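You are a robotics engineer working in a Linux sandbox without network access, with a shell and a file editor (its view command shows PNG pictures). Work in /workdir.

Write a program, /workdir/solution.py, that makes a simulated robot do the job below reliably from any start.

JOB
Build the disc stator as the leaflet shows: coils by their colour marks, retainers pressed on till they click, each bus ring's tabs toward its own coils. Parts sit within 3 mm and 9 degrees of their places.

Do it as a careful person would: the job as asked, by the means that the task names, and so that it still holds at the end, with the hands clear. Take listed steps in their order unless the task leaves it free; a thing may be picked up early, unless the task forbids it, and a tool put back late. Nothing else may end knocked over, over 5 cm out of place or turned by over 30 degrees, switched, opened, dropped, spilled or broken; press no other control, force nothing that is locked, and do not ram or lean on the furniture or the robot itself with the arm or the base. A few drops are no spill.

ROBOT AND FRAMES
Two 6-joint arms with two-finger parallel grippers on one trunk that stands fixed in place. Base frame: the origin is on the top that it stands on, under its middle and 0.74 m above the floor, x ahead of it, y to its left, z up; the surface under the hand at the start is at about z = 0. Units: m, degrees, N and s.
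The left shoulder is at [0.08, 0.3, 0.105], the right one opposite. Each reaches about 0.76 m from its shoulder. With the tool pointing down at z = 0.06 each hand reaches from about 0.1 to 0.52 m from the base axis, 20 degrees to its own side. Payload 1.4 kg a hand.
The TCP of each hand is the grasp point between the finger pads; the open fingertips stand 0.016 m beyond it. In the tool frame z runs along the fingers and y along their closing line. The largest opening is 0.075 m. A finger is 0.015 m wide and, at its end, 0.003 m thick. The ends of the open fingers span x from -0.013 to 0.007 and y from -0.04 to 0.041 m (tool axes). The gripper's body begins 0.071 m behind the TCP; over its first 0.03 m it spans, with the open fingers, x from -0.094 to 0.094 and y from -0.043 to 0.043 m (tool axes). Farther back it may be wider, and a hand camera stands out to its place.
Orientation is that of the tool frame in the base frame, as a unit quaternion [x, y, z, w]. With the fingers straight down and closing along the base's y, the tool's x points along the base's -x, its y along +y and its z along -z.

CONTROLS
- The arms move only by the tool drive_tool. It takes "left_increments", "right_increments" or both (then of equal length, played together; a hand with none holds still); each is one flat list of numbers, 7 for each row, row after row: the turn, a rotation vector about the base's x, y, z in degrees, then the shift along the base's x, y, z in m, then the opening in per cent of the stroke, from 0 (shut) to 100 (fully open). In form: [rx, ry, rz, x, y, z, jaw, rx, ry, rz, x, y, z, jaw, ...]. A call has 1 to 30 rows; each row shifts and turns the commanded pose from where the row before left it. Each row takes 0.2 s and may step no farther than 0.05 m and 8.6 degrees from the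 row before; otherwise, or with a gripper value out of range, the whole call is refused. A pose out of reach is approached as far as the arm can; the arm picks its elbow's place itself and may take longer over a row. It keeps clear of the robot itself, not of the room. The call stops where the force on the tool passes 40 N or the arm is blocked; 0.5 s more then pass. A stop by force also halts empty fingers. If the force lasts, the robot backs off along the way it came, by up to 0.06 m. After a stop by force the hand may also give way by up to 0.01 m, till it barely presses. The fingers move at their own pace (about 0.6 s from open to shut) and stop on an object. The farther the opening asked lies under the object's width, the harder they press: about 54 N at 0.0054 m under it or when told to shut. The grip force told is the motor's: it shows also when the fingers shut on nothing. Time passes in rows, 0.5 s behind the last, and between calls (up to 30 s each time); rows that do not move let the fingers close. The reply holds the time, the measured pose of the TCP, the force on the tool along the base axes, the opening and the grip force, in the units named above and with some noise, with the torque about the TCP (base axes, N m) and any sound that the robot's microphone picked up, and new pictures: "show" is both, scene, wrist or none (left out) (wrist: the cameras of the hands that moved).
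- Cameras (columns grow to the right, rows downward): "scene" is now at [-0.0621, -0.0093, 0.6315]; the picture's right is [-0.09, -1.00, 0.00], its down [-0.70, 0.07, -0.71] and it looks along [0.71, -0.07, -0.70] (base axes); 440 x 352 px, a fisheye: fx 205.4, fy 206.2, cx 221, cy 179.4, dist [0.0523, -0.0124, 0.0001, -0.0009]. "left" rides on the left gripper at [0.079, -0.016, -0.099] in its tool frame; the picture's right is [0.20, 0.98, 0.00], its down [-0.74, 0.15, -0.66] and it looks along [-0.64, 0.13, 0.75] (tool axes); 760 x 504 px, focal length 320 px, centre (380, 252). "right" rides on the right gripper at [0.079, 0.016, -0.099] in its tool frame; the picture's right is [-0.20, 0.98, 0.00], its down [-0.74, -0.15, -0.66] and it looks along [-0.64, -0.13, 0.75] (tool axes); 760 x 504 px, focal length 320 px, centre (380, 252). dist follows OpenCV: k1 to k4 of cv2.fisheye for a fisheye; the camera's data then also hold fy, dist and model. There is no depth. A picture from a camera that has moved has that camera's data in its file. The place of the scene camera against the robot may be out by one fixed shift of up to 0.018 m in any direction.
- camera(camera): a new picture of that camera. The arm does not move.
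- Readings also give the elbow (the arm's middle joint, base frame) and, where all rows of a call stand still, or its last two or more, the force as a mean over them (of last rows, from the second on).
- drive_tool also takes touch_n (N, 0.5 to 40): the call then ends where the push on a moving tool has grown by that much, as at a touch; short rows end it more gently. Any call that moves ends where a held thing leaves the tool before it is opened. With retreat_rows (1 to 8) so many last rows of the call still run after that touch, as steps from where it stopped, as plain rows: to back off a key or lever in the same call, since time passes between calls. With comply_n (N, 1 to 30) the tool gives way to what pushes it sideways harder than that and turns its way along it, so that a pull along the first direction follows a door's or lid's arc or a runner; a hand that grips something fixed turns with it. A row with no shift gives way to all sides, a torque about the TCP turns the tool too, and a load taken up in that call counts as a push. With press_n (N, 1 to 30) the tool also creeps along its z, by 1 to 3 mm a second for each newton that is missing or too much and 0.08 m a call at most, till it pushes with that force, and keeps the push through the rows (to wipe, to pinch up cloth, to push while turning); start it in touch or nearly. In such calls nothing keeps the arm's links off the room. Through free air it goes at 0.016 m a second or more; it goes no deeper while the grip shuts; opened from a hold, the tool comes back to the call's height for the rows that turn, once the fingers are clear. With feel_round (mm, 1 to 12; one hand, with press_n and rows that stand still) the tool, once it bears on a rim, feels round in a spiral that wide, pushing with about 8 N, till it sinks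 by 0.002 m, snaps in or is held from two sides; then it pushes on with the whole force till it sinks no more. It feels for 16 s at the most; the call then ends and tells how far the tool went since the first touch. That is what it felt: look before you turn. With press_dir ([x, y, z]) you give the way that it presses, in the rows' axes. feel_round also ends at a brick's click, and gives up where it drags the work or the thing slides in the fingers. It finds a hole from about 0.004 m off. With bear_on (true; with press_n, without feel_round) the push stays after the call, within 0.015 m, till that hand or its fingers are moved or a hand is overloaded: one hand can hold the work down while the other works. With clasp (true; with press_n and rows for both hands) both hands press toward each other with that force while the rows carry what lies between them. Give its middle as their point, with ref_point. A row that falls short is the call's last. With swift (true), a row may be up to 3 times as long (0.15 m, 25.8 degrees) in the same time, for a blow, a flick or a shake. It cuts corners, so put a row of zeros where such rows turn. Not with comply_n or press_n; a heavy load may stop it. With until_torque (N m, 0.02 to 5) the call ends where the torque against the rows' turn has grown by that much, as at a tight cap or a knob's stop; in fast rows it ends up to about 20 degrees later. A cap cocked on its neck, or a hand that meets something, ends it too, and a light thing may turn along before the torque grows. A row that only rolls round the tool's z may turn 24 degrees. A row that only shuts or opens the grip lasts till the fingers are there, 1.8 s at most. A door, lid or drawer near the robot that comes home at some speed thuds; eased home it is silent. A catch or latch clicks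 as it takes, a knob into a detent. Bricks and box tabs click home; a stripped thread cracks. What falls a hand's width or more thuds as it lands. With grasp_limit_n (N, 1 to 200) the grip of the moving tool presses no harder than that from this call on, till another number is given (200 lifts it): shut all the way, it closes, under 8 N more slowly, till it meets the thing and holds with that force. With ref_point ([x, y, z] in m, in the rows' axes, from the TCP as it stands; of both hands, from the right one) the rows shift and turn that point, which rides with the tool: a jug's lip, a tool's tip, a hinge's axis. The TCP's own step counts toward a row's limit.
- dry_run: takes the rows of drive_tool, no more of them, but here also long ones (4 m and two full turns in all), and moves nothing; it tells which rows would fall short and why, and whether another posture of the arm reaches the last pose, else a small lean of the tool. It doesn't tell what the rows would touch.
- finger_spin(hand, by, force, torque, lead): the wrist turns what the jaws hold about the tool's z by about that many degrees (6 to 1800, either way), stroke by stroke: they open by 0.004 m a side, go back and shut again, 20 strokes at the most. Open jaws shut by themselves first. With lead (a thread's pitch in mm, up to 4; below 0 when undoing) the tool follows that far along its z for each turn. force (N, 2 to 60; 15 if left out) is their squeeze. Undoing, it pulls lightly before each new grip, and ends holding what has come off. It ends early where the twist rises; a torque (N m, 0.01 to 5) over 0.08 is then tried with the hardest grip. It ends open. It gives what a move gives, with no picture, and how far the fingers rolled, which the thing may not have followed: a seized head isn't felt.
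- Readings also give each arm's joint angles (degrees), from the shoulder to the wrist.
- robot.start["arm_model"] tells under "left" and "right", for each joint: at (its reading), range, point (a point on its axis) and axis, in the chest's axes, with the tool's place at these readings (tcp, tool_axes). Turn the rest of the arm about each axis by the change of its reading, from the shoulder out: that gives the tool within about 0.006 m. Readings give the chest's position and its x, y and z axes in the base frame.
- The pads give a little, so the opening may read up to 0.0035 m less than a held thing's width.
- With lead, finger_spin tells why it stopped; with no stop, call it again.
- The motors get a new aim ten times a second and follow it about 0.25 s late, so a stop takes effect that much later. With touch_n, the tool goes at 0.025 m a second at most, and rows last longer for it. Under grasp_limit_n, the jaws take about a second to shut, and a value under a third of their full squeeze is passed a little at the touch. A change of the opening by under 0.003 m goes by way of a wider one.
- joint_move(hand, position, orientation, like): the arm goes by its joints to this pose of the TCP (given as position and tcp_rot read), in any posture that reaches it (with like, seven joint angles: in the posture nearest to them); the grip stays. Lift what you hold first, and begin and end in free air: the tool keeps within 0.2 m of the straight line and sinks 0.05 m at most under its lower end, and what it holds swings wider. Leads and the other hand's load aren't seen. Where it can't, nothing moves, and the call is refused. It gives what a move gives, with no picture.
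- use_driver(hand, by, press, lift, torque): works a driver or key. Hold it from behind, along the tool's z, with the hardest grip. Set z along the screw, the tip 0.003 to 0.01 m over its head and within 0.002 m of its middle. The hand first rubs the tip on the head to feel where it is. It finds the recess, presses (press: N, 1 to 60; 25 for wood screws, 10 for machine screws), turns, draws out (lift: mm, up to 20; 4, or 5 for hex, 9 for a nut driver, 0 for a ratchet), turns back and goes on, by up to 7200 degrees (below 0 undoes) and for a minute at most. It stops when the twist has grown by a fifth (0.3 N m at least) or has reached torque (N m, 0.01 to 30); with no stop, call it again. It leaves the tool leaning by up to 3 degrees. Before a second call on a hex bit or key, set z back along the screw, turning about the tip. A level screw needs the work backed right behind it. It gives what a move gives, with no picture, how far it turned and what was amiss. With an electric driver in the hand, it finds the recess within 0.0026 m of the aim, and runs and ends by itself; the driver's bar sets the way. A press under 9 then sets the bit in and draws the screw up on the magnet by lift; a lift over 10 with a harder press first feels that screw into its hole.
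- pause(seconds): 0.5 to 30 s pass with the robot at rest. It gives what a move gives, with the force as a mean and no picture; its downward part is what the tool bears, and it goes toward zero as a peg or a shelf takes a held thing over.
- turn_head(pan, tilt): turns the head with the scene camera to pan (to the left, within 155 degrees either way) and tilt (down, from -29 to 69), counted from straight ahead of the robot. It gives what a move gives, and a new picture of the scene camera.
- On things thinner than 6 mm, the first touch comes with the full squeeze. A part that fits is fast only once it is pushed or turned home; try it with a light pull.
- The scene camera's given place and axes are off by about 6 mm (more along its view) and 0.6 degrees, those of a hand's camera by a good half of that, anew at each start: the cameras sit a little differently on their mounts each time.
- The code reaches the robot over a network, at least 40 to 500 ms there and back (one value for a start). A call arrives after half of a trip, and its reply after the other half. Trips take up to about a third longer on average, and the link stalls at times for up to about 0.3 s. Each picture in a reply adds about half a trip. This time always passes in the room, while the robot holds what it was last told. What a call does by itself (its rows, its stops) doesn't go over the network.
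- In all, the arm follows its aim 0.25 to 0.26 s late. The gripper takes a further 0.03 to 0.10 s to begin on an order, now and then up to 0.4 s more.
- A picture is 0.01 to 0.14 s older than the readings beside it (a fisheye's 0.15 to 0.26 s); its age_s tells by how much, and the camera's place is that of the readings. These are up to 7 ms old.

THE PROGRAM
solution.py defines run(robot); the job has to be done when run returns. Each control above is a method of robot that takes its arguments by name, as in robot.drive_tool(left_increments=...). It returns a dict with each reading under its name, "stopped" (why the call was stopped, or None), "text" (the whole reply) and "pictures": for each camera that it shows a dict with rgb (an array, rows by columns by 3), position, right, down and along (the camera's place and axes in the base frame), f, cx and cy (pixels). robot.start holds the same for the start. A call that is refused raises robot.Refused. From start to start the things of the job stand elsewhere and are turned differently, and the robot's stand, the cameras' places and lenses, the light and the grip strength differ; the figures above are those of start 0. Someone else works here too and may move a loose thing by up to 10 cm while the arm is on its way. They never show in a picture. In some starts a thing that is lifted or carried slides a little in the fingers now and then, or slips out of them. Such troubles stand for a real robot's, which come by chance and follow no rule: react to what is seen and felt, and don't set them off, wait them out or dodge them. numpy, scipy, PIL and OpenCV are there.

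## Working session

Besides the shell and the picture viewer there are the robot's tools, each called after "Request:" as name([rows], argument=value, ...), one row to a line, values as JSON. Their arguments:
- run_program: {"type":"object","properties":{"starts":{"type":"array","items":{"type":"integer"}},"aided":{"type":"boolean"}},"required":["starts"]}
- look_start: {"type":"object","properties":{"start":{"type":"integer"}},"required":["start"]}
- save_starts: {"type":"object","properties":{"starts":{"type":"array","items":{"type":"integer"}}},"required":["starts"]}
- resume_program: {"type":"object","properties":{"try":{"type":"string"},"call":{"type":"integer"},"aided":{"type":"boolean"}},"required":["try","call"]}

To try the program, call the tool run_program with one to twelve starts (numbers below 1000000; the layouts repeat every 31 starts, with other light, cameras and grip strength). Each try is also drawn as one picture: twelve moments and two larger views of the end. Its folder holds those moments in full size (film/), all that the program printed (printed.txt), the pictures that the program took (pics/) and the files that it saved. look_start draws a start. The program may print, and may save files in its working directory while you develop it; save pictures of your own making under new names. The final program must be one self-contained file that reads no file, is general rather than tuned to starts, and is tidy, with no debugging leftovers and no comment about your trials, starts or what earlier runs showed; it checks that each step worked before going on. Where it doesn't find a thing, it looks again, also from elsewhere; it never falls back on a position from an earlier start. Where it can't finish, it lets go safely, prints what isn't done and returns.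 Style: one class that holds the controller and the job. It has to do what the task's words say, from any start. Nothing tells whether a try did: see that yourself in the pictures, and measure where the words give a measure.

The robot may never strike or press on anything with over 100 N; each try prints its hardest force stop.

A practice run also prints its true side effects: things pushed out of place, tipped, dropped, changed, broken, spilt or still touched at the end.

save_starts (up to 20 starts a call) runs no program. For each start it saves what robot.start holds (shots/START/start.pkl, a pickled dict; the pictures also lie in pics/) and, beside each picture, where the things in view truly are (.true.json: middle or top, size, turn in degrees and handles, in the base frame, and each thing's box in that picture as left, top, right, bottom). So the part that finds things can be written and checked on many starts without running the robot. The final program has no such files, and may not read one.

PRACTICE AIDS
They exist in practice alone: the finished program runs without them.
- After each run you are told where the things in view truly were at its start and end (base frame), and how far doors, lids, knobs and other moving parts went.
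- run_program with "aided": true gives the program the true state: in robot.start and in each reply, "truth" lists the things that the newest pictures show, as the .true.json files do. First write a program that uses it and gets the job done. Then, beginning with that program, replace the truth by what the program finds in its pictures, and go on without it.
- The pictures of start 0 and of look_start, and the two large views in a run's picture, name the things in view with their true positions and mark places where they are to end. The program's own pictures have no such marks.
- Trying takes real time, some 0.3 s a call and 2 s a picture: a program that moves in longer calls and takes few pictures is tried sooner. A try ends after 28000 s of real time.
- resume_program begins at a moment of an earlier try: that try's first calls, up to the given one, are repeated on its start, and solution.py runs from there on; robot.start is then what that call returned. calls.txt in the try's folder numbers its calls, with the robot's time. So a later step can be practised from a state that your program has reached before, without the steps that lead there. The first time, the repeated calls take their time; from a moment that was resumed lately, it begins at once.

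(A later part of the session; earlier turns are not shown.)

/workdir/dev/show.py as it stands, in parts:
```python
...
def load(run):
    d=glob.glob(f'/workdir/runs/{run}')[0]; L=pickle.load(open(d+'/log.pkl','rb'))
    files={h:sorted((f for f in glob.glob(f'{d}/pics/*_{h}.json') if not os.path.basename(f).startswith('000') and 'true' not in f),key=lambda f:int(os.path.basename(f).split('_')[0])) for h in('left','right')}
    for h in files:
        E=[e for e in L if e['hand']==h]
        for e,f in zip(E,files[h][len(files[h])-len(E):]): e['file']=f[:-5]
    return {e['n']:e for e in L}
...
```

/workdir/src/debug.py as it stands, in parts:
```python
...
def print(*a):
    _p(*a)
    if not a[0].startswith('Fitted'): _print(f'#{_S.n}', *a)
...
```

```bash
cd /workdir; sed -n '/CYCLE 5 1/,$p' runs/020_start10/dbg.txt | cut -c1-200; echo; sed -n '/CYCLE 3 1/,/CYCLE 4 0/p' runs/020_start10/dbg.txt | cut -c1-200; cat runs/020_start10/printed.txt | tail -30
```

```text
CYCLE 5 1
#447 {'touch_n': 6} F [-2.5, -1.8, -2.1] z 0.0572 w 0.027 heard: snap | stopped in row 7 (right hand): TOUCH
#448 held [ 0.    0.01  0.05  0.5   0.   -0.02] 0.96 69 w 0.027 
   #448 yoke [321.4  76.4  -1.3  89.7   0.4] 0.86 512/0.99 185 ERR [-0.07 -0.43  0.8  -0.08  0.04 -0.43]  cpu 0.1
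pause None [-1.78, -1.01, -1.64]
   EXP #450 down0 p [365.9 103.   57.1] F [2.73, 1.91, 4.11] T [-0.16, 0.17, -0.02] w 0.027 None None
   EXP #451 down1 p [365.7 103.1  56.9] F [2.58, 2.24, 4.62] T [-0.25, 0.25, -0.02] w 0.027 None None
   EXP #452 down2 p [365.9 102.9  56.6] F [0.18, -0.05, 3.65] T [-0.2, 0.2, -0.01] w 0.027 None None
   EXP #453 down3 p [365.  103.6  56.1] F [2.0, 0.61, 7.68] T [-0.2, 0.05, -0.06] w 0.027 None None
   EXP #454 down4 p [364.8 103.7  55.9] F [2.93, 0.21, 8.84] T [-0.26, 0.14, -0.04] w 0.027 None None
   EXP #455 down5 p [364.8 103.7  55.6] F [2.99, -0.67, 9.67] T [-0.26, 0.17, 0.01] w 0.027 None None
   EXP #456 down6 p [365.  103.7  55.3] F [0.25, -3.11, 8.59] T [-0.04, 0.03, -0.02] w 0.027 None None
   EXP #457 down7 p [365.  103.4  55. ] F [2.01, -1.6, 12.04] T [-0.24, 0.08, -0.04] w 0.027 None None
   EXP #458 down8 p [364.9 103.4  54.7] F [2.3, -2.33, 13.57] T [-0.21, 0.02, -0.06] w 0.027 None None
   EXP #459 down9 p [364.8 103.4  54.5] F [2.79, -2.76, 14.99] T [-0.19, -0.02, -0.04] w 0.027 None None
   EXP #460 back p [364.8 103.5  54.8] F None T [-0.18, 0.12, -0.02] w 0.027 None None
   EXP #461 back p [364.9 103.6  55. ] F None T [-0.11, 0.17, -0.01] w 0.027 None None
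   EXP #462 back p [365.1 103.6  55.3] F None T [-0.15, 0.16, -0.02] w 0.027 None None
   EXP #463 back p [365.2 103.7  55.7] F None T [0.01, 0.08, -0.01] w 0.027 None None
   EXP #464 back p [365.2 103.7  55.8] F None T [0.16, -0.01, -0.05] w 0.027 None None
   EXP #465 back p [365.3 103.7  56. ] F None T [0.19, -0.06, -0.06] w 0.027 None None
   EXP #466 back p [365.2 103.7  56.4] F None T [0.23, -0.14, -0.05] w 0.027 None None
   EXP #467 back p [365.3 103.2  56.7] F None T [0.23, -0.04, -0.02] w 0.027 None None
   EXP #468 back p [366.3 102.9  57.5] F None T [0.25, -0.23, -0.07] w 0.027 None None
   EXP #469 back p [366.4 102.9  57.4] F None T [0.31, -0.19, -0.06] w 0.027 None None
   EXP #470 side0 p [365.5 103.7  57. ] F [-2.08, -1.68, -1.5] T [0.3, -0.15, -0.07] w 0.027 None None
   EXP #471 side1 p [365.3 103.9  57.1] F [-3.89, -3.75, -1.98] T [0.28, -0.26, -0.08] w 0.027 None None
   EXP #472 side2 p [365.2 104.1  57.1] F [-4.07, -4.13, -1.69] T [0.29, -0.3, -0.09] w 0.027 None None
   EXP #473 side3 p [364.9 104.6  57. ] F [-3.52, -4.61, -0.46] T [0.24, -0.23, -0.04] w 0.027 None None
   EXP #474 side4 p [364.9 104.6  57. ] F [-3.26, -5.08, -0.62] T [0.28, -0.33, -0.03] w 0.027 None None
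   EXP #475 side5 p [364.6 105.   56.9] F [-3.31, -5.89, 0.27] T [0.28, -0.23, 0.01] w 0.027 None None
   EXP #476 side6 p [364.5 105.1  56.9] F [-2.62, -6.19, 0.31] T [0.26, -0.25, 0.02] w 0.027 None None
   EXP #477 side7 p [364.6 105.2  56.9] F [-3.19, -6.81, 0.69] T [0.25, -0.32, -0.03] w 0.027 None None
   EXP #478 back p [366.4 102.7  57.3] F [2.57, 2.32, 2.87] T [-0.2, 0.12, -0.02] w 0.027 None None
#481 CHECK True 0.99 101 [ 0.27  0.56  1.7  -0.27  0.01 -0.28]
Fitted a retainer.
The stator is built.
cpu 29 real 961

CYCLE 3 1
#300 {'touch_n': 6} F [-0.5, 0.4, -1.0] z 0.0604 w 0.0266 stopped in row 6 (left hand): TOUCH
#301 held [-1.53 -5.42 10.16  3.45 -1.8  -3.76] 0.74 62 w 0.0266 
   #301 yoke [323.8  77.8   1.4  89.4   0.4] 0.96 406/0.98 174 ERR [-1.55 -4.43 12.13  3.61 -1.94 -3.98]  cpu 0.0
pause None [-0.58, 0.19, -0.85]
   EXP #303 down0 p [279.1 104.1  60.3] F [-0.24, 0.01, 0.13] T [0.0, 0.03, 0.01] w 0.0266 None None
   EXP #304 down1 p [279.4 104.3  58.6] F [-0.36, 0.15, 0.76] T [0.02, 0.0, -0.03] w 0.0266 None None
   EXP #305 down2 p [279.  104.2  57. ] F [-0.11, -0.06, 1.4] T [-0.01, 0.01, -0.01] w 0.0266 None None
#306 {} F [-0.1, 0.3, 3.8] z 0.0559 w 0.0266 heard: snap
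   EXP #306 down3 p [278.5 103.9  55.9] F [-0.65, -0.15, 3.32] T [0.08, 0.24, 0.01] w 0.0266 snap None
   EXP #307 back p [278.4 103.9  56.3] F None T [0.08, 0.17, -0.01] w 0.0266 None None
   EXP #308 back p [278.2 103.4  56.4] F None T [0.07, 0.07, 0.0] w 0.0266 None None
#309 {} F [0.0, 0.2, -0.4] z 0.0588 w 0.0266 heard: pop
   EXP #309 back p [278.4 103.3  58.8] F None T [0.01, 0.04, 0.02] w 0.0266 pop None
   EXP #310 back p [278.4 103.5  59.8] F None T [0.03, 0.0, 0.01] w 0.0266 None None
   EXP #311 side0 p [279.1 104.7  60.9] F [0.18, -0.61, -0.28] T [-0.03, 0.01, 0.01] w 0.0266 None None
   EXP #312 side1 p [279.  106.1  61.6] F [0.52, -1.68, 0.17] T [-0.01, 0.02, -0.01] w 0.0266 None None
   EXP #313 side2 p [279.5 106.4  61.3] F [-0.6, -2.29, 0.94] T [-0.03, 0.02, -0.02] w 0.0266 None None
   EXP #314 side3 p [279.5 107.1  62. ] F [0.16, -2.3, 1.32] T [-0.02, 0.05, 0.02] w 0.0266 None None
   EXP #315 side4 p [279.8 107.6  61.9] F [-0.56, -3.27, 2.74] T [0.0, 0.03, 0.02] w 0.0266 None None
   EXP #316 side5 p [279.8 107.8  61.9] F [-0.95, -3.46, 3.07] T [-0.09, 0.05, 0.01] w 0.0266 None None
   EXP #317 side6 p [279.9 108.1  61.9] F [-0.57, -3.81, 2.63] T [-0.03, 0.0, 0.02] w 0.0266 None None
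   EXP #318 side7 p [279.8 108.2  61.9] F [-1.26, -3.66, 3.1] T [-0.05, 0.05, -0.01] w 0.0266 None None
   EXP #319 back p [278.8 102.9  61. ] F [-0.92, 1.59, -0.11] T [-0.01, 0.03, -0.05] w 0.0266 None None
#322 CHECK True 0.90 95 [ 0.45  0.14  0.8   0.32 -0.15  0.1 ]
Fitted a retainer.
#322 t=455.3 choose left retainer [387.  -56.5   8.3   0.7   1.4] pitch -0 w 0.028 cost 1.7 cpu 0.7
  #325 refind [383.1 -56.8   7.5   1.5   0.9] tool [ 385.7  -54.8   62.3 -119.2  179.6] cpu 0.2
  #328 refind [383.9 -55.8   7.5   2.8   0.4] tool [ 382.6  -58.9   23.6 -118.2  179. ] cpu 0.2
  #331 held [ 0.15  0.47  0.12 -0.11  0.09 -0.  ] 0.86 59 w 0.0269 
#333 held [-0.01  0.12 -0.24 -0.05 -0.   -0.  ] 1.00 70 w 0.0269 
   #333 yoke [322.6  78.8  -0.   89.4   0. ] 0.83 445/0.94 145 ERR [-0.25 -1.98 19.36  0.37 -0.08 -0.  ]  cpu 0.0
#335 held [ 0.03  0.11 -0.1   0.13 -0.08 -0.  ] 0.96 67 w 0.0269 
   #335 yoke [322.3  78.4   0.5  89.4   0.1] 0.82 420/0.96 140 ERR [ 1.37  1.53  7.36  0.37  0.27 -0.07]  cpu 0.0
#337 held [ 0.    0.08 -0.1   0.11 -0.03 -0.  ] 0.97 68 w 0.0269 
   #337 yoke [321.9  77.8   0.6  89.4   0.2] 0.82 423/0.95 141 ERR [-0.73  1.71  8.79  0.43  0.2  -0.06]  cpu 0.0
#339 held [ 0.05  0.03 -0.12 -0.04  0.   -0.  ] 1.00 70 w 0.0269 
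   #339 yoke [322.   77.7   0.3  89.3   0.1] 0.83 430/0.97 144 ERR [ 0.83  0.39 11.47 -0.04 -0.34 -0.05]  cpu 0.0
#341 held [ 0.    0.03  0.03  0.12 -0.05  0.  ] 0.99 69 w 0.0269 
   #341 yoke [321.2  77.    0.2  89.2   0.2] 0.83 430/0.97 144 ERR [-0.2   0.37 10.64  0.1  -0.12  0.22]  cpu 0.1
CYCLE 4 0
#482 The stator is built.
#482 cpu 29 real 961
```

```bash
cd /workdir; for r in runs/01[5-8]_*; do echo "$r: snaps $(grep -c 'heard: snap' $r/dbg.txt) pops $(grep -c 'pop' $r/dbg.txt)"; done; grep -hE "heard" runs/01[5-8]_*/dbg.txt | grep -v "heard: snap | stop" | cut -c1-200 | head -60
```

```text
runs/015_start1: snaps 3 pops 0
runs/015_start12: snaps 6 pops 1
runs/015_start13: snaps 0 pops 0
runs/015_start14: snaps 0 pops 0
runs/015_start2: snaps 0 pops 0
runs/015_start4: snaps 6 pops 0
runs/015_start8: snaps 6 pops 1
runs/015_start9: snaps 6 pops 0
runs/016_start0: snaps 0 pops 0
runs/016_start3: snaps 0 pops 0
runs/016_start7: snaps 0 pops 0
runs/017_start12: snaps 6 pops 0
runs/017_start13: snaps 6 pops 0
runs/017_start14: snaps 6 pops 0
runs/017_start2: snaps 6 pops 0
runs/018_start10: snaps 5 pops 0
runs/018_start11: snaps 6 pops 0
runs/018_start12: snaps 6 pops 0
runs/018_start13: snaps 6 pops 3
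runs/018_start15: snaps 6 pops 0
runs/018_start16: snaps 6 pops 0
  #481 {} F [-0.9, -0.6, 1.3] z 0.0904 w 0.0267 heard: pop ['heard']
  #253 {} F [0.5, -0.3, -1.0] z 0.0668 w 0.0338 heard: pop ['heard']
  #340 {} F [-0.1, -1.2, -0.8] z 0.1134 w 0.0 heard: thud | stopped in row 14 (right hand): the held thing left the tool; the commanded pose is now the measured one
  #310 {'touch_n': 10} F [1.3, 0.5, 0.0] z 0.0655 w 0.0268 heard: pop
  #320 {'touch_n': 12} F [-1.6, -0.7, 1.3] z 0.0523 w 0.0268 heard: pop | stopped in row 5 (left hand): TOUCH
  #341 {'touch_n': 12} F [-1.7, 0.3, 1.1] z 0.0524 w 0.0268 heard: pop | stopped in row 4 (left hand): TOUCH
```

```bash
cd /workdir; awk '/#29[0-9] insert/,/#360 /' runs/018_start13/dbg.txt | cut -c1-190 | head -100; grep -n -B3 -A12 "touch_n': 20" runs/018_start10/dbg.txt | cut -c1-190
```

```text
260-  #312 held [-0.05 -0.05  0.03  0.35 -0.1   0.01] 0.97 67 w 0.0268 
261-     #312 yoke [322.   78.1   0.3  89.4   0.3] 0.74 346/1.00 34 ERR [-0.    0.64  0.73  0.41 -0.19  0.1 ]  cpu 0.1
262-  #313 {'touch_n': 12} F [-1.2, 0.8, -0.5] z 0.0525 w 0.0268 stopped in row 4 (left hand): TOUCH
263:  #314 {'touch_n': 20} F [1.8, -1.0, 3.3] z 0.0525 w 0.0268 stopped in row 7 (left hand): TOUCH
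264-  #316 held [-0.12 -0.02  0.06  0.07  0.04  0.  ] 0.94 65 w 0.0268 
265-     #316 yoke [322.1  78.4   1.   89.4   0.2] 0.73 355/0.98 40 ERR [ 0.32  1.09 10.19  0.24 -0.15  0.23]  cpu 0.1
266-  #318 held [ 0.   -0.01  0.    0.03  0.02 -0.  ] 0.96 66 w 0.0268 
267-     #318 yoke [322.2  78.3   1.   89.5   0.2] 0.77 374/1.00 44 ERR [-0.98 -0.63 11.06 -0.08  0.15  0.17]  cpu 0.0
268-  #320 held [ 0.02  0.    0.03  0.12 -0.05  0.  ] 0.90 62 w 0.0268 
269-     #320 yoke [321.9  77.9   0.2  89.3   0.2] 0.76 369/1.00 43 ERR [-0.58  0.12 10.37  0.11  0.02 -0.  ]  cpu 0.1
270-  #321 {'touch_n': 6} F [-0.5, 1.3, 0.3] z 0.0542 w 0.0268 stopped in row 7 (left hand): TOUCH
271-  #322 held [ 0.05 -0.08  0.04  0.08  0.01  0.  ] 0.97 68 w 0.0268 
272-     #322 yoke [321.8  78.    0.1  89.4   0.3] 0.75 350/1.00 33 ERR [ 0.09  0.65  1.18  0.57 -0.12  0.01]  cpu 0.0
273-  #323 {'touch_n': 12} F [-2.7, 2.3, 0.9] z 0.0531 w 0.0268 stopped in row 5 (left hand): TOUCH
274:  #324 {'touch_n': 20} F [-0.9, 0.6, 0.9] z 0.0522 w 0.0268 stopped in row 7 (left hand): TOUCH
275-  #325 {'touch_n': 10} F [-1.1, 0.9, 2.3] z 0.0533 w 0.0268 stopped in row 4 (left hand): TOUCH
276-  #328 CHECK True 0.96 89 [-0.04 -0.08  1.03 -0.06 -1.01  0.17]
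277-Fitted a retainer.
278-#328 t=549.1 choose right retainer [ 381.  -174.9   10.9   -0.9    0.9] pitch 23 w 0.028 cost 5.4 cpu 0.5
279-  #331 refind [ 376.6 -171.9    0.8   -0.9    0.5] tool [ 379.9 -179.    61.1  -91.2  156.3] cpu 0.1
280-  #334 refind [ 376.6 -169.7    0.6   -1.1    0.5] tool [ 376.4 -176.2   16.8  -91.2  156.1] cpu 0.1
281-  #336 refind [ 375.9 -168.8    1.1   -1.2    0.5] tool [ 376.5 -171.8   16.9  -91.1  156.2] cpu 0.1
282-  #339 held [ 0.39  0.51  0.38 -0.49 -0.19  0.02] 0.85 69 w 0.0269 
283-#339 insert right seat [  25.6  -44.3   40.2 -165.     0. ] held [ -0.2  -3.2  14.7 -89.9 155.5]
284-  #340 {} F [-0.1, -1.2, -0.8] z 0.1134 w 0.0 heard: thud | stopped in row 14 (right hand): the held thing left the tool; the commanded pose is now the measured one
285-Planning afresh for a retainer: it slipped out of the fingers.
286-#341 look [ 302.8  -36.   113.9 -151.1  160.6] 0 retainer
--
303-  #365 held [ 0.09  0.25 -0.22  0.22 -0.33  0.  ] 0.81 57 w 0.0269 
304-     #365 yoke [323.3  78.8   0.5  89.6   0.3] 0.75 375/0.98 130 ERR [-0.11  0.25  0.75  0.11 -0.45 -0.03]  cpu 0.1
305-  #366 {'touch_n': 12} F [-0.9, 0.3, 1.1] z 0.053 w 0.0269 stopped in row 4 (left hand): TOUCH
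306:  #367 {'touch_n': 20} F [-1.2, -0.1, 2.4] z 0.0528 w 0.0269 heard: snap | stopped in row 6 (left hand): TOUCH
307-  #370 CHECK True 0.74 78 [ 0.13  0.    0.2   0.   -0.01 -0.12]
308-Fitted a retainer.
309-#370 t=622.7 choose right red bus ring [ 504.9 -279.1    0.8   47.7    1. ] pitch 11 w 0.044 cost 4.0 cpu 0.1
310-  #373 refind [ 504.5 -277.5    0.5   47.6    0.6] tool [ 503.1 -281.4   60.9 -132.5  168.3] cpu 0.1
311-  #376 refind [ 503.9 -274.8    0.7   47.7    1.2] tool [ 503.  -277.7   16.1 -132.1  168.5] cpu 0.1
312-  #379 held [ 0.62 -0.13  0.11 -0.04  0.19  0.13] 0.95 123 w 0.0424 
313-#379 insert right seat [ 0.  0. 41.  0.  0.] held [ -3.5   0.1  15.4 180.  167.3]
314-  #381 held [ 0.07  0.13 -0.09  0.03 -0.2  -0.08] 0.88 114 w 0.0424 
315-     #381 yoke [322.4  77.6  -0.2  89.3   0.2] 0.82 553/1.00 74 ERR [-0.36  0.96 45.02  0.03 -0.19  0.3 ]  cpu 0.1
316-  #383 held [ 0.06 -0.03 -0.03  0.02  0.03 -0.11] 0.91 118 w 0.0424 
317-     #383 yoke [322.1  78.    0.8  89.3   0.1] 0.81 546/1.00 72 ERR [-0.26 -0.91 30.49  0.21  0.26 -0.11]  cpu 0.1
318-  #385 held [ 0.03 -0.06 -0.04 -0.04  0.    0.1 ] 0.85 110 w 0.0424 
```

```bash
cd /workdir; grep -n "#29[0-9]\|#30[0-9]" runs/018_start13/dbg.txt | head -3; awk '/#29[0-9] /{f=1} f{print} /#347 /{exit}' runs/018_start13/dbg.txt | cut -c1-170; echo ----; awk '/#29[5-9] /{f=1} f{print} /#313 /{exit}' runs/018_start10/dbg.txt | cut -c1-170
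```

```text
231:  #291 CHECK True 0.98 91 [ 0.03  0.01 -0.16 -0.19 -0.27  0.12]
233:#291 t=431.5 choose left retainer [437.7  68.9   8.3  -3.8   1.3] pitch 1 w 0.028 cost 0.8 cpu 0.1
234:  #293 refind [440.5  69.2   9.9  -3.9   1. ] tool [436.8  70.2  62.4  86.2 179.8] cpu 0.2
  #291 CHECK True 0.98 91 [ 0.03  0.01 -0.16 -0.19 -0.27  0.12]
Fitted a retainer.
#291 t=431.5 choose left retainer [437.7  68.9   8.3  -3.8   1.3] pitch 1 w 0.028 cost 0.8 cpu 0.1
  #293 refind [440.5  69.2   9.9  -3.9   1. ] tool [436.8  70.2  62.4  86.2 179.8] cpu 0.2
  #296 refind [438.1  69.3   9.4  -3.6   0.9] tool [440.2  71.1  26.5  86.  178.9] cpu 0.2
  #298 refind [437.9  68.7   9.2  -3.2   1.3] tool [438.7  71.5  23.   86.  179.2] cpu 0.2
  #301 held [ 0.19  0.19  0.04 -0.23 -0.01 -0.  ] 0.96 66 w 0.0267 
#301 insert left seat [ 25.6 -44.3  40.2  30.    0. ] held [ -0.1   2.6  12.3  89.2 179.4]
  #303 held [ 0.1   0.06  0.15 -0.18 -0.12  0.  ] 0.97 66 w 0.0267 
     #303 yoke [310.7 280.3  -0.   90.7   0. ] 0.79 429/1.00 48 ERR [ 1.71  2.4  20.05 -0.25  0.03 -0.19]  cpu 0.1
  #305 held [ 0.02  0.09  0.08 -0.01 -0.17  0.  ] 0.97 66 w 0.0267 
     #305 yoke [310.2 280.2   0.1  90.5   0.1] 0.80 415/1.00 43 ERR [-0.19 -0.52  9.93 -0.08 -0.25  0.27]  cpu 0.1
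  #306 {'touch_n': 6} F [-1.1, -0.5, 0.1] z 0.0524 w 0.0267 stopped in row 7 (left hand): TOUCH
  #307 held [-0.07  0.06  0.03 -0.2  -0.05 -0.  ] 0.99 67 w 0.0267 
     #307 yoke [309.6 279.3   0.3  90.4   0.3] 0.81 405/1.00 33 ERR [-0.03 -0.79 -0.49 -0.38 -0.59  0.33]  cpu 0.1
  #308 {'touch_n': 12} F [-1.2, 0.9, 3.4] z 0.0522 w 0.0267 stopped in row 5 (left hand): TOUCH
  #309 {'touch_n': 20} F [-2.7, 1.1, 1.8] z 0.0521 w 0.0268 stopped in row 6 (left hand): TOUCH
  #310 {'touch_n': 10} F [1.3, 0.5, 0.0] z 0.0655 w 0.0268 heard: pop
  #311 held [-0.    0.02 -0.08 -0.25 -0.05 -0.  ] 0.93 64 w 0.0268 
     #311 yoke [310.1 279.8   0.6  90.4   0.1] 0.80 408/0.93 41 ERR [-0.97 -2.09 11.31 -0.5  -0.54  0.09]  cpu 0.1
  #313 held [ 0.    0.05  0.08 -0.15 -0.1  -0.  ] 0.94 66 w 0.0268 
     #313 yoke [310.2 280.7   0.6  90.7   0.1] 0.81 427/1.00 46 ERR [-0.17  2.4  10.95 -0.01 -0.24  0.15]  cpu 0.1
  #315 held [ 0.05 -0.02 -0.07 -0.01 -0.09  0.  ] 0.90 61 w 0.0268 
     #315 yoke [310.3 280.8   0.4  90.7   0.1] 0.81 421/1.00 47 ERR [-0.75 -0.38 10.71 -0.11  0.05  0.02]  cpu 0.1
  #317 held [ 0.03 -0.01 -0.02  0.   -0.11 -0.  ] 0.96 65 w 0.0268 
     #317 yoke [310.2 281.1   0.3  90.7   0.1] 0.79 414/1.00 45 ERR [ 0.29 -0.64  9.64 -0.08 -0.05  0.  ]  cpu 0.1
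  #318 {'touch_n': 6} F [-2.1, -0.6, 0.0] z 0.0525 w 0.0268 stopped in row 7 (left hand): TOUCH
  #319 held [-0.03  0.05  0.03 -0.13 -0.   -0.  ] 0.99 67 w 0.0268 
     #319 yoke [309.9 280.6   0.1  90.6   0.3] 0.80 399/0.97 33 ERR [ 0.65 -0.41 -0.33 -0.25 -0.35  0.02]  cpu 0.0
  #320 {'touch_n': 12} F [-1.6, -0.7, 1.3] z 0.0523 w 0.0268 heard: pop | stopped in row 5 (left hand): TOUCH
  #321 {'touch_n': 20} F [-1.6, 0.1, 2.0] z 0.0522 w 0.0268 stopped in row 6 (left hand): TOUCH
  #323 held [-0.01  0.04 -0.05  0.07  0.01 -0.  ] 0.93 63 w 0.0268 
     #323 yoke [309.8 280.2   1.1  90.5   0.1] 0.80 417/1.00 47 ERR [-0.   -1.39 10.33 -0.15 -0.01  0.19]  cpu 0.1
  #325 held [-0.01 -0.01  0.06 -0.07  0.02  0.  ] 0.99 67 w 0.0268 
     #325 yoke [310.3 280.9   0.5  90.6   0.1] 0.79 412/1.00 45 ERR [ 0.19  1.13 11.13  0.04  0.17 -0.02]  cpu 0.1
  #327 held [-0.    0.02 -0.    0.05  0.01 -0.  ] 0.93 63 w 0.0268 
     #327 yoke [310.  280.6   0.4  90.6   0.1] 0.79 416/1.00 47 ERR [-0.34 -0.02 11.35  0.05  0.24  0.01]  cpu 0.1
  #328 {'touch_n': 6} F [-0.3, -1.3, 0.7] z 0.0526 w 0.0268 stopped in row 8 (left hand): TOUCH
  #329 held [-0.05 -0.07 -0.12 -0.09  0.07  0.  ] 0.93 65 w 0.0268 
     #329 yoke [309.7 280.5  -0.1  90.6   0.2] 0.79 393/0.97 32 ERR [ 0.28 -0.75 -0.7  -0.33 -0.04 -0.05]  cpu 0.1
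  #330 {'touch_n': 12} F [-1.9, -1.2, 1.3] z 0.0525 w 0.0268 stopped in row 4 (left hand): TOUCH
  #331 {'touch_n': 20} F [-2.3, -1.4, 2.8] z 0.0522 w 0.0268 stopped in row 6 (left hand): TOUCH
Planning afresh for a retainer: it does not go onto its seat.
#332 insert left seat [ 25.6 -44.3  40.2  30.    0. ] held [ -0.1   2.2  12.3  89.2 178.3]
  #334 held [ 0.04 -0.01 -0.04 -0.02 -0.02 -0.  ] 0.94 66 w 0.0268 
     #334 yoke [310.7 280.8   0.1  90.6   0.1] 0.80 436/1.00 51 ERR [ 0.11  2.11 23.48  0.07  0.23 -0.08]  cpu 0.0
  #336 held [ 0.04  0.01  0.04 -0.11 -0.06 -0.  ] 0.93 63 w 0.0268 
     #336 yoke [310.1 281.1   0.2  90.6   0. ] 0.78 401/1.00 41 ERR [ 0.27 -0.08  6.55  0.11  0.07  0.1 ]  cpu 0.1
  #338 held [-0.02  0.04  0.06 -0.01 -0.01 -0.  ] 0.97 66 w 0.0268 
     #338 yoke [310.2 280.9   0.7  90.6   0.1] 0.80 418/1.00 47 ERR [-0.05 -0.71  9.69  0.03  0.11  0.07]  cpu 0.1
  #339 {'touch_n': 6} F [0.0, -1.0, 0.3] z 0.0528 w 0.0268 stopped in row 7 (left hand): TOUCH
  #340 held [-0.03  0.01 -0.01 -0.06  0.03 -0.  ] 0.94 66 w 0.0268 
     #340 yoke [309.7 280.5   0.2  90.6   0.2] 0.79 397/0.97 34 ERR [ 0.48 -0.32 -0.34 -0.1  -0.17  0.08]  cpu 0.1
  #341 {'touch_n': 12} F [-1.7, 0.3, 1.1] z 0.0524 w 0.0268 heard: pop | stopped in row 4 (left hand): TOUCH
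  #342 {'touch_n': 20} F [0.2, -0.1, 2.5] z 0.052 w 0.0268 stopped in row 6 (left hand): TOUCH
  #344 held [-0.03  0.06  0.08 -0.07  0.08 -0.  ] 0.93 65 w 0.0268 
     #344 yoke [309.8 280.3   1.   90.5   0.1] 0.80 417/1.00 47 ERR [-0.01 -1.2  10.5  -0.2   0.08  0.11]  cpu 0.0
  #346 held [ 0.02  0.04  0.06 -0.    0.03 -0.  ] 0.97 68 w 0.0268 
     #346 yoke [310.3 280.1   0.4  90.5   0.1] 0.78 409/1.00 47 ERR [ 0.49  0.35 11.52 -0.21  0.1   0.1 ]  cpu 0.1
  #347 {'touch_n': 6} F [-1.3, -0.4, 0.0] z 0.0525 w 0.0268 heard: snap | stopped in row 8 (left hand): TOUCH
----
  #297 refind [383.8 -56.2   6.8   3.3   0.3] tool [ 382.3  -59.1   24.3 -117.8  179.1] cpu 0.1
  #299 refind [383.8 -55.4   6.9   4.    0.5] tool [ 381.1  -57.    19.5 -117.   179.4] cpu 0.2
  #302 held [-0.09  0.36  0.11 -0.19  0.05 -0.  ] 0.94 65 w 0.0268 
#302 insert left seat [-25.6 -44.3  40.2 180.    0. ] held [  -1.3   -2.7   12.7 -120.7  179.7]
  #304 held [ 0.02  0.02  0.03  0.14 -0.24 -0.  ] 0.88 61 w 0.0268 
     #304 yoke [322.8  78.6   0.1  89.5   0.2] 0.77 385/1.00 47 ERR [ 2.54  0.37 20.83  0.5  -0.21  0.07]  cpu 0.0
  #306 held [-0.04  0.   -0.01  0.03 -0.12  0.  ] 0.93 64 w 0.0268 
     #306 yoke [322.1  78.4   0.5  89.6   0.2] 0.74 358/1.00 40 ERR [-0.27  0.75  9.41  0.23 -0.12 -0.29]  cpu 0.0
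  #308 held [ 0.01  0.01 -0.03  0.   -0.05  0.  ] 0.97 68 w 0.0268 
     #308 yoke [321.9  78.    0.6  89.4   0.2] 0.77 369/1.00 40 ERR [-0.99 -0.05  8.46  0.   -0.03 -0.24]  cpu 0.0
  #310 held [-0.01  0.02 -0.04 -0.11 -0.06 -0.  ] 0.91 64 w 0.0268 
     #310 yoke [322.4  78.1   0.3  89.5   0.2] 0.76 370/1.00 43 ERR [-0.53  0.15 11.01 -0.12 -0.09  0.05]  cpu 0.0
  #311 {'touch_n': 6} F [-0.3, 0.9, 0.2] z 0.0537 w 0.0268 stopped in row 7 (left hand): TOUCH
  #312 held [-0.05 -0.05  0.03  0.35 -0.1   0.01] 0.97 67 w 0.0268 
     #312 yoke [322.   78.1   0.3  89.4   0.3] 0.74 346/1.00 34 ERR [-0.    0.64  0.73  0.41 -0.19  0.1 ]  cpu 0.1
  #313 {'touch_n': 12} F [-1.2, 0.8, -0.5] z 0.0525 w 0.0268 stopped in row 4 (left hand): TOUCH
```

```bash
cd /workdir; grep -hE "touch_n': (6|12|20)\}" runs/01[78]_*/dbg.txt | grep -E "w 0.02[67]" | cut -c1-120 | awk '{print}' | head -120
```

```text
  #202 {'touch_n': 6} F [-1.0, 0.0, 2.0] z 0.0509 w 0.0266 stopped in row 7 (left hand): TOUCH
  #204 {'touch_n': 12} F [-1.5, 0.2, 3.9] z 0.0506 w 0.0266 heard: snap | stopped in row 4 (left hand): TOUCH
  #220 {'touch_n': 6} F [0.1, 0.1, -0.6] z 0.0555 w 0.0266 stopped in row 5 (left hand): TOUCH
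  #226 {'touch_n': 6} F [0.2, -0.7, 3.1] z 0.057 w 0.0266 stopped in row 5 (left hand): TOUCH
  #234 {'touch_n': 6} F [-1.1, 0.2, -0.8] z 0.0506 w 0.0266 heard: snap | stopped in row 7 (left hand): TOUCH
  #358 {'touch_n': 6} F [-0.2, -0.4, 0.4] z 0.0507 w 0.0269 heard: snap | stopped in row 7 (left hand): TOUCH
  #378 {'touch_n': 6} F [-0.6, 0.8, 0.0] z 0.0523 w 0.0266 stopped in row 7 (left hand): TOUCH
  #380 {'touch_n': 12} F [-1.3, -0.2, 0.4] z 0.0519 w 0.0266 stopped in row 4 (left hand): TOUCH
  #381 {'touch_n': 20} F [-2.1, 1.1, 0.7] z 0.0515 w 0.0267 heard: snap | stopped in row 6 (left hand): TOUCH
  #408 {'touch_n': 6} F [-0.8, -0.6, -2.6] z 0.0563 w 0.0267 heard: snap | stopped in row 7 (right hand): TOUCH
  #430 {'touch_n': 6} F [-1.6, -1.3, -1.3] z 0.0659 w 0.0271 stopped in row 4 (right hand): TOUCH
  #438 {'touch_n': 6} F [-3.0, -1.8, -2.9] z 0.0569 w 0.027 heard: snap | stopped in row 9 (right hand): TOUCH
  #228 {'touch_n': 6} F [-0.2, 0.5, 0.1] z 0.0592 w 0.0265 heard: snap | stopped in row 6 (left hand): TOUCH
  #246 {'touch_n': 6} F [-2.0, 0.1, -1.6] z 0.0548 w 0.0265 heard: snap | stopped in row 7 (left hand): TOUCH
  #264 {'touch_n': 6} F [1.4, 0.7, 1.1] z 0.0579 w 0.0268 heard: snap | stopped in row 7 (left hand): TOUCH
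  #284 {'touch_n': 6} F [-1.0, 1.0, 0.3] z 0.0558 w 0.0266 heard: snap | stopped in row 7 (left hand): TOUCH
  #304 {'touch_n': 6} F [-2.3, 0.6, -2.7] z 0.0554 w 0.0266 heard: snap | stopped in row 6 (left hand): TOUCH
  #324 {'touch_n': 6} F [-2.1, 0.0, -2.2] z 0.0525 w 0.027 heard: snap | stopped in row 7 (left hand): TOUCH
  #215 {'touch_n': 6} F [-1.2, -1.4, 0.5] z 0.0561 w 0.0271 heard: snap | stopped in row 8 (right hand): TOUCH
  #244 {'touch_n': 6} F [-0.5, -1.1, -0.2] z 0.0585 w 0.0267 stopped in row 5 (left hand): TOUCH
  #254 {'touch_n': 6} F [-0.2, 0.4, -0.2] z 0.0572 w 0.0267 stopped in row 5 (left hand): TOUCH
  #256 {'touch_n': 12} F [-3.3, 1.6, 0.1] z 0.0524 w 0.0267 heard: snap | stopped in row 6 (left hand): TOUCH
  #274 {'touch_n': 6} F [-2.2, 1.7, -2.3] z 0.0538 w 0.0265 heard: snap | stopped in row 7 (left hand): TOUCH
  #293 {'touch_n': 6} F [-2.4, -3.0, -2.7] z 0.0567 w 0.0267 heard: snap | stopped in row 6 (right hand): TOUCH
  #323 {'touch_n': 6} F [-2.3, -2.3, -2.7] z 0.0579 w 0.0267 heard: snap | stopped in row 7 (right hand): TOUCH
  #362 {'touch_n': 6} F [-1.3, 0.5, 0.0] z 0.0512 w 0.0271 heard: snap | stopped in row 7 (left hand): TOUCH
  #318 {'touch_n': 6} F [-1.2, 0.8, -1.0] z 0.0538 w 0.0269 heard: snap | stopped in row 7 (left hand): TOUCH
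  #345 {'touch_n': 6} F [-0.3, -2.7, -1.9] z 0.0558 w 0.0271 heard: snap | stopped in row 6 (right hand): TOUCH
  #361 {'touch_n': 6} F [-0.4, -1.7, -1.1] z 0.0558 w 0.0268 heard: snap | stopped in row 6 (right hand): TOUCH
  #381 {'touch_n': 6} F [-1.6, -2.3, -0.6] z 0.056 w 0.0267 heard: snap | stopped in row 8 (right hand): TOUCH
  #407 {'touch_n': 6} F [-2.2, 1.4, -0.1] z 0.0488 w 0.0268 heard: snap | stopped in row 7 (left hand): TOUCH
  #434 {'touch_n': 6} F [-2.2, -1.0, -2.7] z 0.054 w 0.0269 heard: snap | stopped in row 7 (right hand): TOUCH
  #232 {'touch_n': 6} F [0.9, -0.6, -0.1] z 0.0512 w 0.0271 heard: snap | stopped in row 7 (left hand): TOUCH
  #250 {'touch_n': 6} F [-2.8, 2.2, -2.1] z 0.0541 w 0.027 heard: snap | stopped in row 7 (left hand): TOUCH
  #271 {'touch_n': 6} F [-1.3, 0.1, -3.6] z 0.0554 w 0.0269 heard: snap | stopped in row 7 (left hand): TOUCH
  #289 {'touch_n': 6} F [-0.2, 1.0, 2.7] z 0.0542 w 0.0269 heard: snap | stopped in row 7 (left hand): TOUCH
  #311 {'touch_n': 6} F [-0.3, 0.9, 0.2] z 0.0537 w 0.0268 stopped in row 7 (left hand): TOUCH
  #313 {'touch_n': 12} F [-1.2, 0.8, -0.5] z 0.0525 w 0.0268 stopped in row 4 (left hand): TOUCH
  #314 {'touch_n': 20} F [1.8, -1.0, 3.3] z 0.0525 w 0.0268 stopped in row 7 (left hand): TOUCH
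  #321 {'touch_n': 6} F [-0.5, 1.3, 0.3] z 0.0542 w 0.0268 stopped in row 7 (left hand): TOUCH
  #323 {'touch_n': 12} F [-2.7, 2.3, 0.9] z 0.0531 w 0.0268 stopped in row 5 (left hand): TOUCH
  #324 {'touch_n': 20} F [-0.9, 0.6, 0.9] z 0.0522 w 0.0268 stopped in row 7 (left hand): TOUCH
  #364 {'touch_n': 6} F [-1.4, 0.5, 0.4] z 0.0541 w 0.0269 stopped in row 7 (left hand): TOUCH
  #366 {'touch_n': 12} F [-0.9, 0.3, 1.1] z 0.053 w 0.0269 stopped in row 4 (left hand): TOUCH
  #367 {'touch_n': 20} F [-1.2, -0.1, 2.4] z 0.0528 w 0.0269 heard: snap | stopped in row 6 (left hand): TOUCH
  #209 {'touch_n': 6} F [0.6, -0.4, 0.2] z 0.0524 w 0.0267 heard: snap | stopped in row 7 (left hand): TOUCH
  #227 {'touch_n': 6} F [-2.6, 0.7, -3.0] z 0.053 w 0.0267 heard: snap | stopped in row 7 (left hand): TOUCH
  #249 {'touch_n': 6} F [0.4, 0.9, 0.2] z 0.0526 w 0.0265 heard: snap | stopped in row 7 (left hand): TOUCH
  #269 {'touch_n': 6} F [-0.2, 0.2, -1.4] z 0.0529 w 0.0267 heard: snap | stopped in row 7 (left hand): TOUCH
  #294 {'touch_n': 6} F [-2.4, -3.4, -2.9] z 0.0534 w 0.0269 heard: snap | stopped in row 7 (right hand): TOUCH
  #314 {'touch_n': 6} F [-1.9, -2.6, -2.2] z 0.0526 w 0.0266 heard: snap | stopped in row 7 (right hand): TOUCH
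  #204 {'touch_n': 6} F [0.0, 0.5, 0.5] z 0.0501 w 0.0266 heard: snap | stopped in row 7 (left hand): TOUCH
  #224 {'touch_n': 6} F [-1.6, 0.6, 0.0] z 0.0522 w 0.0268 heard: snap | stopped in row 7 (left hand): TOUCH
  #244 {'touch_n': 6} F [-0.8, 0.4, 1.2] z 0.0508 w 0.0269 heard: snap | stopped in row 6 (left hand): TOUCH
  #265 {'touch_n': 6} F [-2.4, 1.6, -0.8] z 0.0531 w 0.0268 heard: snap | stopped in row 8 (left hand): TOUCH
  #287 {'touch_n': 6} F [2.0, -1.3, -0.4] z 0.0518 w 0.0267 stopped in row 7 (left hand): TOUCH
  #289 {'touch_n': 12} F [-1.9, 1.3, 1.5] z 0.0522 w 0.0267 stopped in row 5 (left hand): TOUCH
  #290 {'touch_n': 20} F [-1.5, 0.7, 0.5] z 0.0512 w 0.0267 heard: snap | stopped in row 6 (left hand): TOUCH
  #311 {'touch_n': 6} F [-2.4, -1.9, -1.7] z 0.0567 w 0.0265 heard: snap | stopped in row 8 (right hand): TOUCH
  #204 {'touch_n': 6} F [0.2, -0.2, -0.9] z 0.0586 w 0.0269 heard: snap | stopped in row 6 (left hand): TOUCH
  #224 {'touch_n': 6} F [-2.2, -0.9, 0.9] z 0.0512 w 0.0268 heard: snap | stopped in row 8 (left hand): TOUCH
  #244 {'touch_n': 6} F [0.5, -0.1, -0.9] z 0.0578 w 0.0266 heard: snap | stopped in row 6 (left hand): TOUCH
  #266 {'touch_n': 6} F [-2.5, -0.7, -1.1] z 0.057 w 0.0266 heard: snap | stopped in row 7 (left hand): TOUCH
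  #288 {'touch_n': 6} F [-1.8, 0.0, -1.3] z 0.054 w 0.0265 heard: snap | stopped in row 7 (left hand): TOUCH
  #306 {'touch_n': 6} F [-1.1, -0.5, 0.1] z 0.0524 w 0.0267 stopped in row 7 (left hand): TOUCH
  #308 {'touch_n': 12} F [-1.2, 0.9, 3.4] z 0.0522 w 0.0267 stopped in row 5 (left hand): TOUCH
  #309 {'touch_n': 20} F [-2.7, 1.1, 1.8] z 0.0521 w 0.0268 stopped in row 6 (left hand): TOUCH
  #318 {'touch_n': 6} F [-2.1, -0.6, 0.0] z 0.0525 w 0.0268 stopped in row 7 (left hand): TOUCH
  #320 {'touch_n': 12} F [-1.6, -0.7, 1.3] z 0.0523 w 0.0268 heard: pop | stopped in row 5 (left hand): TOUCH
  #321 {'touch_n': 20} F [-1.6, 0.1, 2.0] z 0.0522 w 0.0268 stopped in row 6 (left hand): TOUCH
  #328 {'touch_n': 6} F [-0.3, -1.3, 0.7] z 0.0526 w 0.0268 stopped in row 8 (left hand): TOUCH
  #330 {'touch_n': 12} F [-1.9, -1.2, 1.3] z 0.0525 w 0.0268 stopped in row 4 (left hand): TOUCH
  #331 {'touch_n': 20} F [-2.3, -1.4, 2.8] z 0.0522 w 0.0268 stopped in row 6 (left hand): TOUCH
  #339 {'touch_n': 6} F [0.0, -1.0, 0.3] z 0.0528 w 0.0268 stopped in row 7 (left hand): TOUCH
  #341 {'touch_n': 12} F [-1.7, 0.3, 1.1] z 0.0524 w 0.0268 heard: pop | stopped in row 4 (left hand): TOUCH
  #342 {'touch_n': 20} F [0.2, -0.1, 2.5] z 0.052 w 0.0268 stopped in row 6 (left hand): TOUCH
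  #347 {'touch_n': 6} F [-1.3, -0.4, 0.0] z 0.0525 w 0.0268 heard: snap | stopped in row 8 (left hand): TOUCH
  #207 {'touch_n': 6} F [-1.0, 0.5, -3.6] z 0.0533 w 0.0267 heard: snap | stopped in row 7 (left hand): TOUCH
  #227 {'touch_n': 6} F [-1.0, 0.5, -1.9] z 0.0522 w 0.0268 heard: snap | stopped in row 7 (left hand): TOUCH
  #248 {'touch_n': 6} F [-1.2, -1.3, -2.2] z 0.0556 w 0.0266 heard: snap | stopped in row 7 (right hand): TOUCH
  #272 {'touch_n': 6} F [1.2, 0.5, -0.4] z 0.0573 w 0.0267 heard: snap | stopped in row 7 (right hand): TOUCH
  #300 {'touch_n': 6} F [-0.1, 1.1, -0.6] z 0.0562 w 0.0266 heard: snap | stopped in row 6 (left hand): TOUCH
  #321 {'touch_n': 6} F [-2.4, -2.4, -3.3] z 0.0537 w 0.0268 heard: snap | stopped in row 8 (right hand): TOUCH
  #209 {'touch_n': 6} F [1.4, -1.4, 0.1] z 0.0553 w 0.0268 heard: snap | stopped in row 7 (left hand): TOUCH
  #227 {'touch_n': 6} F [-1.2, -0.5, -2.4] z 0.0554 w 0.0271 heard: snap | stopped in row 6 (left hand): TOUCH
  #243 {'touch_n': 6} F [0.8, 1.2, -2.1] z 0.0571 w 0.0268 heard: snap | stopped in row 6 (left hand): TOUCH
  #263 {'touch_n': 6} F [-0.7, 1.5, -2.8] z 0.0539 w 0.0266 heard: snap | stopped in row 7 (left hand): TOUCH
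  #281 {'touch_n': 6} F [-2.3, 1.1, -1.6] z 0.0529 w 0.0267 heard: snap | stopped in row 7 (left hand): TOUCH
  #303 {'touch_n': 6} F [-1.6, -0.3, -1.5] z 0.0512 w 0.0267 heard: snap | stopped in row 7 (left hand): TOUCH
```

```bash
cd /workdir; ls shots/0/pics; python3 -c "
import json;d=json.load(open('shots/0/pics/000_scene.true.json'));print(json.dumps(d)[:1500])"; grep -h "CHECK" runs/018_*/dbg.txt | head -40; cat /tmp/sub.py
```

```text
000_left.json
000_left.png
000_left.true.json
000_right.json
000_right.png
000_right.true.json
000_scene.json
000_scene.png
000_scene.true.json
{"time_s": 0.0, "things": [{"name": "red coil", "centre": [0.279, 0.255, 0.016], "size": [0.033, 0.057, 0.031], "yaw": -112.0, "tilt": 0, "foot_top_z": [0.0, 0.031], "box": [135, 232, 150, 250]}, {"name": "blue coil", "centre": [0.295, 0.453, 0.016], "size": [0.033, 0.057, 0.031], "yaw": -147.0, "tilt": 0, "foot_top_z": [0.0, 0.031]}, {"name": "blue coil", "centre": [0.404, 0.217, 0.016], "size": [0.033, 0.057, 0.031], "yaw": -14.0, "tilt": 0, "foot_top_z": [0.0, 0.031], "box": [149, 206, 164, 217]}, {"name": "red coil", "centre": [0.487, 0.355, 0.016], "size": [0.033, 0.057, 0.031], "yaw": -97.0, "tilt": 0, "foot_top_z": [0.0, 0.031], "box": [122, 190, 134, 204]}, {"name": "yellow coil", "centre": [0.399, 0.371, 0.016], "size": [0.033, 0.057, 0.031], "yaw": -2.0, "tilt": 0, "foot_top_z": [0.0, 0.031], "box": [112, 208, 128, 219]}, {"name": "red bus ring", "centre": [0.536, -0.26, 0.004], "size": [0.066, 0.044, 0.008], "yaw": 101.0, "tilt": 0, "foot_top_z": [0.0, 0.008], "box": [263, 177, 276, 186]}, {"name": "yellow bus ring", "centre": [0.337, -0.374, 0.004], "size": [0.066, 0.044, 0.008], "yaw": 71.0, "tilt": 0, "foot_top_z": [0.0, 0.008], "box": [300, 210, 318, 221]}, {"name": "blue bus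 ring", "centre": [0.193, -0.174, 0.004], "size": [0.066, 0.044, 0.008], "yaw": -128.0, "tilt": 0, "foot_top_z": [0.0, 0.008], "box": [259, 249, 279, 264]}, {"name": "coil retainer", "centre": [0.187, 0.02, 0.006], "size": [0.028, 0.028, 0.012], "yaw": 146.0, "tilt": 0, "foot_top_z": [0.0, 
  #73 CHECK True 0.79 77 [-0.51  0.25 -0.08  0.12  0.13  0.06]
  #94 CHECK True 0.97 94 [-0.26 -0.04 -0.07 -0.91  0.71  0.39]
  #117 CHECK True 0.98 88 [-0.11 -0.51 -0.61 -0.23  0.28 -0.04]
  #142 CHECK True 0.82 80 [-0.29 -0.42 -0.26  0.28 -0.66  0.21]
  #173 CHECK True 0.90 87 [-0.11 -0.23 -0.05 -0.32  0.13  0.07]
  #209 CHECK True 0.73 66 [ 0.49  0.37 -0.1   0.69  0.34 -0.05]
  #235 CHECK True 0.93 86 [-0.21  0.07  0.39  0.06 -0.72  0.13]
  #253 CHECK True 0.95 100 [ 0.12  0.14 -0.24 -0.28  0.64  0.14]
  #274 CHECK True 0.83 87 [ 0.31  0.05  0.43 -0.11  0.38  0.16]
  #292 CHECK True 0.96 89 [-0.19 -0.18  0.84 -0.2  -0.89  0.09]
  #328 CHECK True 0.96 89 [-0.04 -0.08  1.03 -0.06 -1.01  0.17]
  #370 CHECK True 0.74 78 [ 0.13  0.    0.2   0.   -0.01 -0.12]
  #396 CHECK True 0.90 89 [-0.22 -0.16  0.36 -0.01 -0.71 -0.26]
  #432 CHECK True 0.91 110 [ 0.95  0.26  2.02  0.11 -0.19  0.37]
  #452 CHECK True 0.86 112 [ 0.21 -0.22  0.87 -0.13  0.25  0.21]
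  #67 CHECK True 0.82 80 [-0.21  0.08 -0.05  0.07  0.23  0.21]
  #104 CHECK True 0.99 96 [ 0.3   0.04 -0.31 -0.45  0.39 -0.07]
  #123 CHECK True 0.79 77 [ 0.31 -0.23 -0.8   0.17  0.23  0.12]
  #142 CHECK True 0.97 94 [-0.07 -0.05 -0.2  -0.09  0.37  0.57]
  #163 CHECK True 0.74 65 [ 0.22  0.2  -0.46  0.51  0.27 -0.08]
  #192 CHECK True 0.97 87 [-0.32  0.02  0.04 -0.91 -0.15  0.06]
  #212 CHECK True 0.98 103 [0.39 0.03 0.51 0.03 0.17 0.06]
  #230 CHECK True 0.99 104 [ 0.39  0.23  0.23 -0.1   0.62  0.24]
  #252 CHECK True 0.77 72 [-0.09 -0.14  0.48  0.04 -0.47 -0.07]
  #272 CHECK True 0.95 71 [-0.02  0.02  0.79  0.22 -0.4   0.01]
  #297 CHECK True 0.92 72 [-0.15 -0.19  0.97 -0.33 -0.44  0.02]
  #317 CHECK True 0.92 84 [-0.03  0.06  0.15  0.02 -0.16 -0.02]
  #338 CHECK True 0.93 101 [-0.22 -0.02  0.71  0.09 -0.24 -0.39]
  #359 CHECK True 0.87 104 [ 0.12 -0.47  1.7   0.33 -0.12 -1.07]
  #377 CHECK True 0.64 81 [-0.28 -0.11  0.15 -0.31 -0.91 -0.97]
  #69 CHECK True 0.89 86 [-0.26  0.47 -0.    0.04  0.22  0.22]
  #107 CHECK True 0.95 92 [-0.25 -0.12 -0.09 -0.28  0.3   0.36]
  #128 CHECK True 0.77 75 [-0.36  0.02 -0.07 -0.09  0.64  0.1 ]
  #149 CHECK True 0.81 79 [ 0.15  0.32 -0.04 -0.3   0.6   0.15]
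  #168 CHECK True 0.73 64 [ 0.01  0.13 -0.16  0.93  0.05 -0.3 ]
  #187 CHECK True 0.97 87 [-0.21 -0.16 -0.22 -0.94 -0.08 -0.17]
  #207 CHECK True 0.99 105 [ 0.27  0.1   0.18  0.16  0.51 -0.06]
  #227 CHECK True 1.00 105 [ 0.16  0.2  -0.04  0.02  0.58 -0.06]
  #247 CHECK True 0.82 77 [ 0.05 -0.12  0.23  0.09 -0.74  0.01]
  #268 CHECK True 0.98 90 [-0.19 -0.02  0.24 -0.32 -0.43  0.05]
def sub(f,a,b,n=1):
    f='/workdir/src/'+f; s=open(f).read(); assert s.count(a)>=1,(f,a); assert n is None or s.count(a)==n,(f,a,s.count(a)); open(f,'w').write(s.replace(a,b))
```

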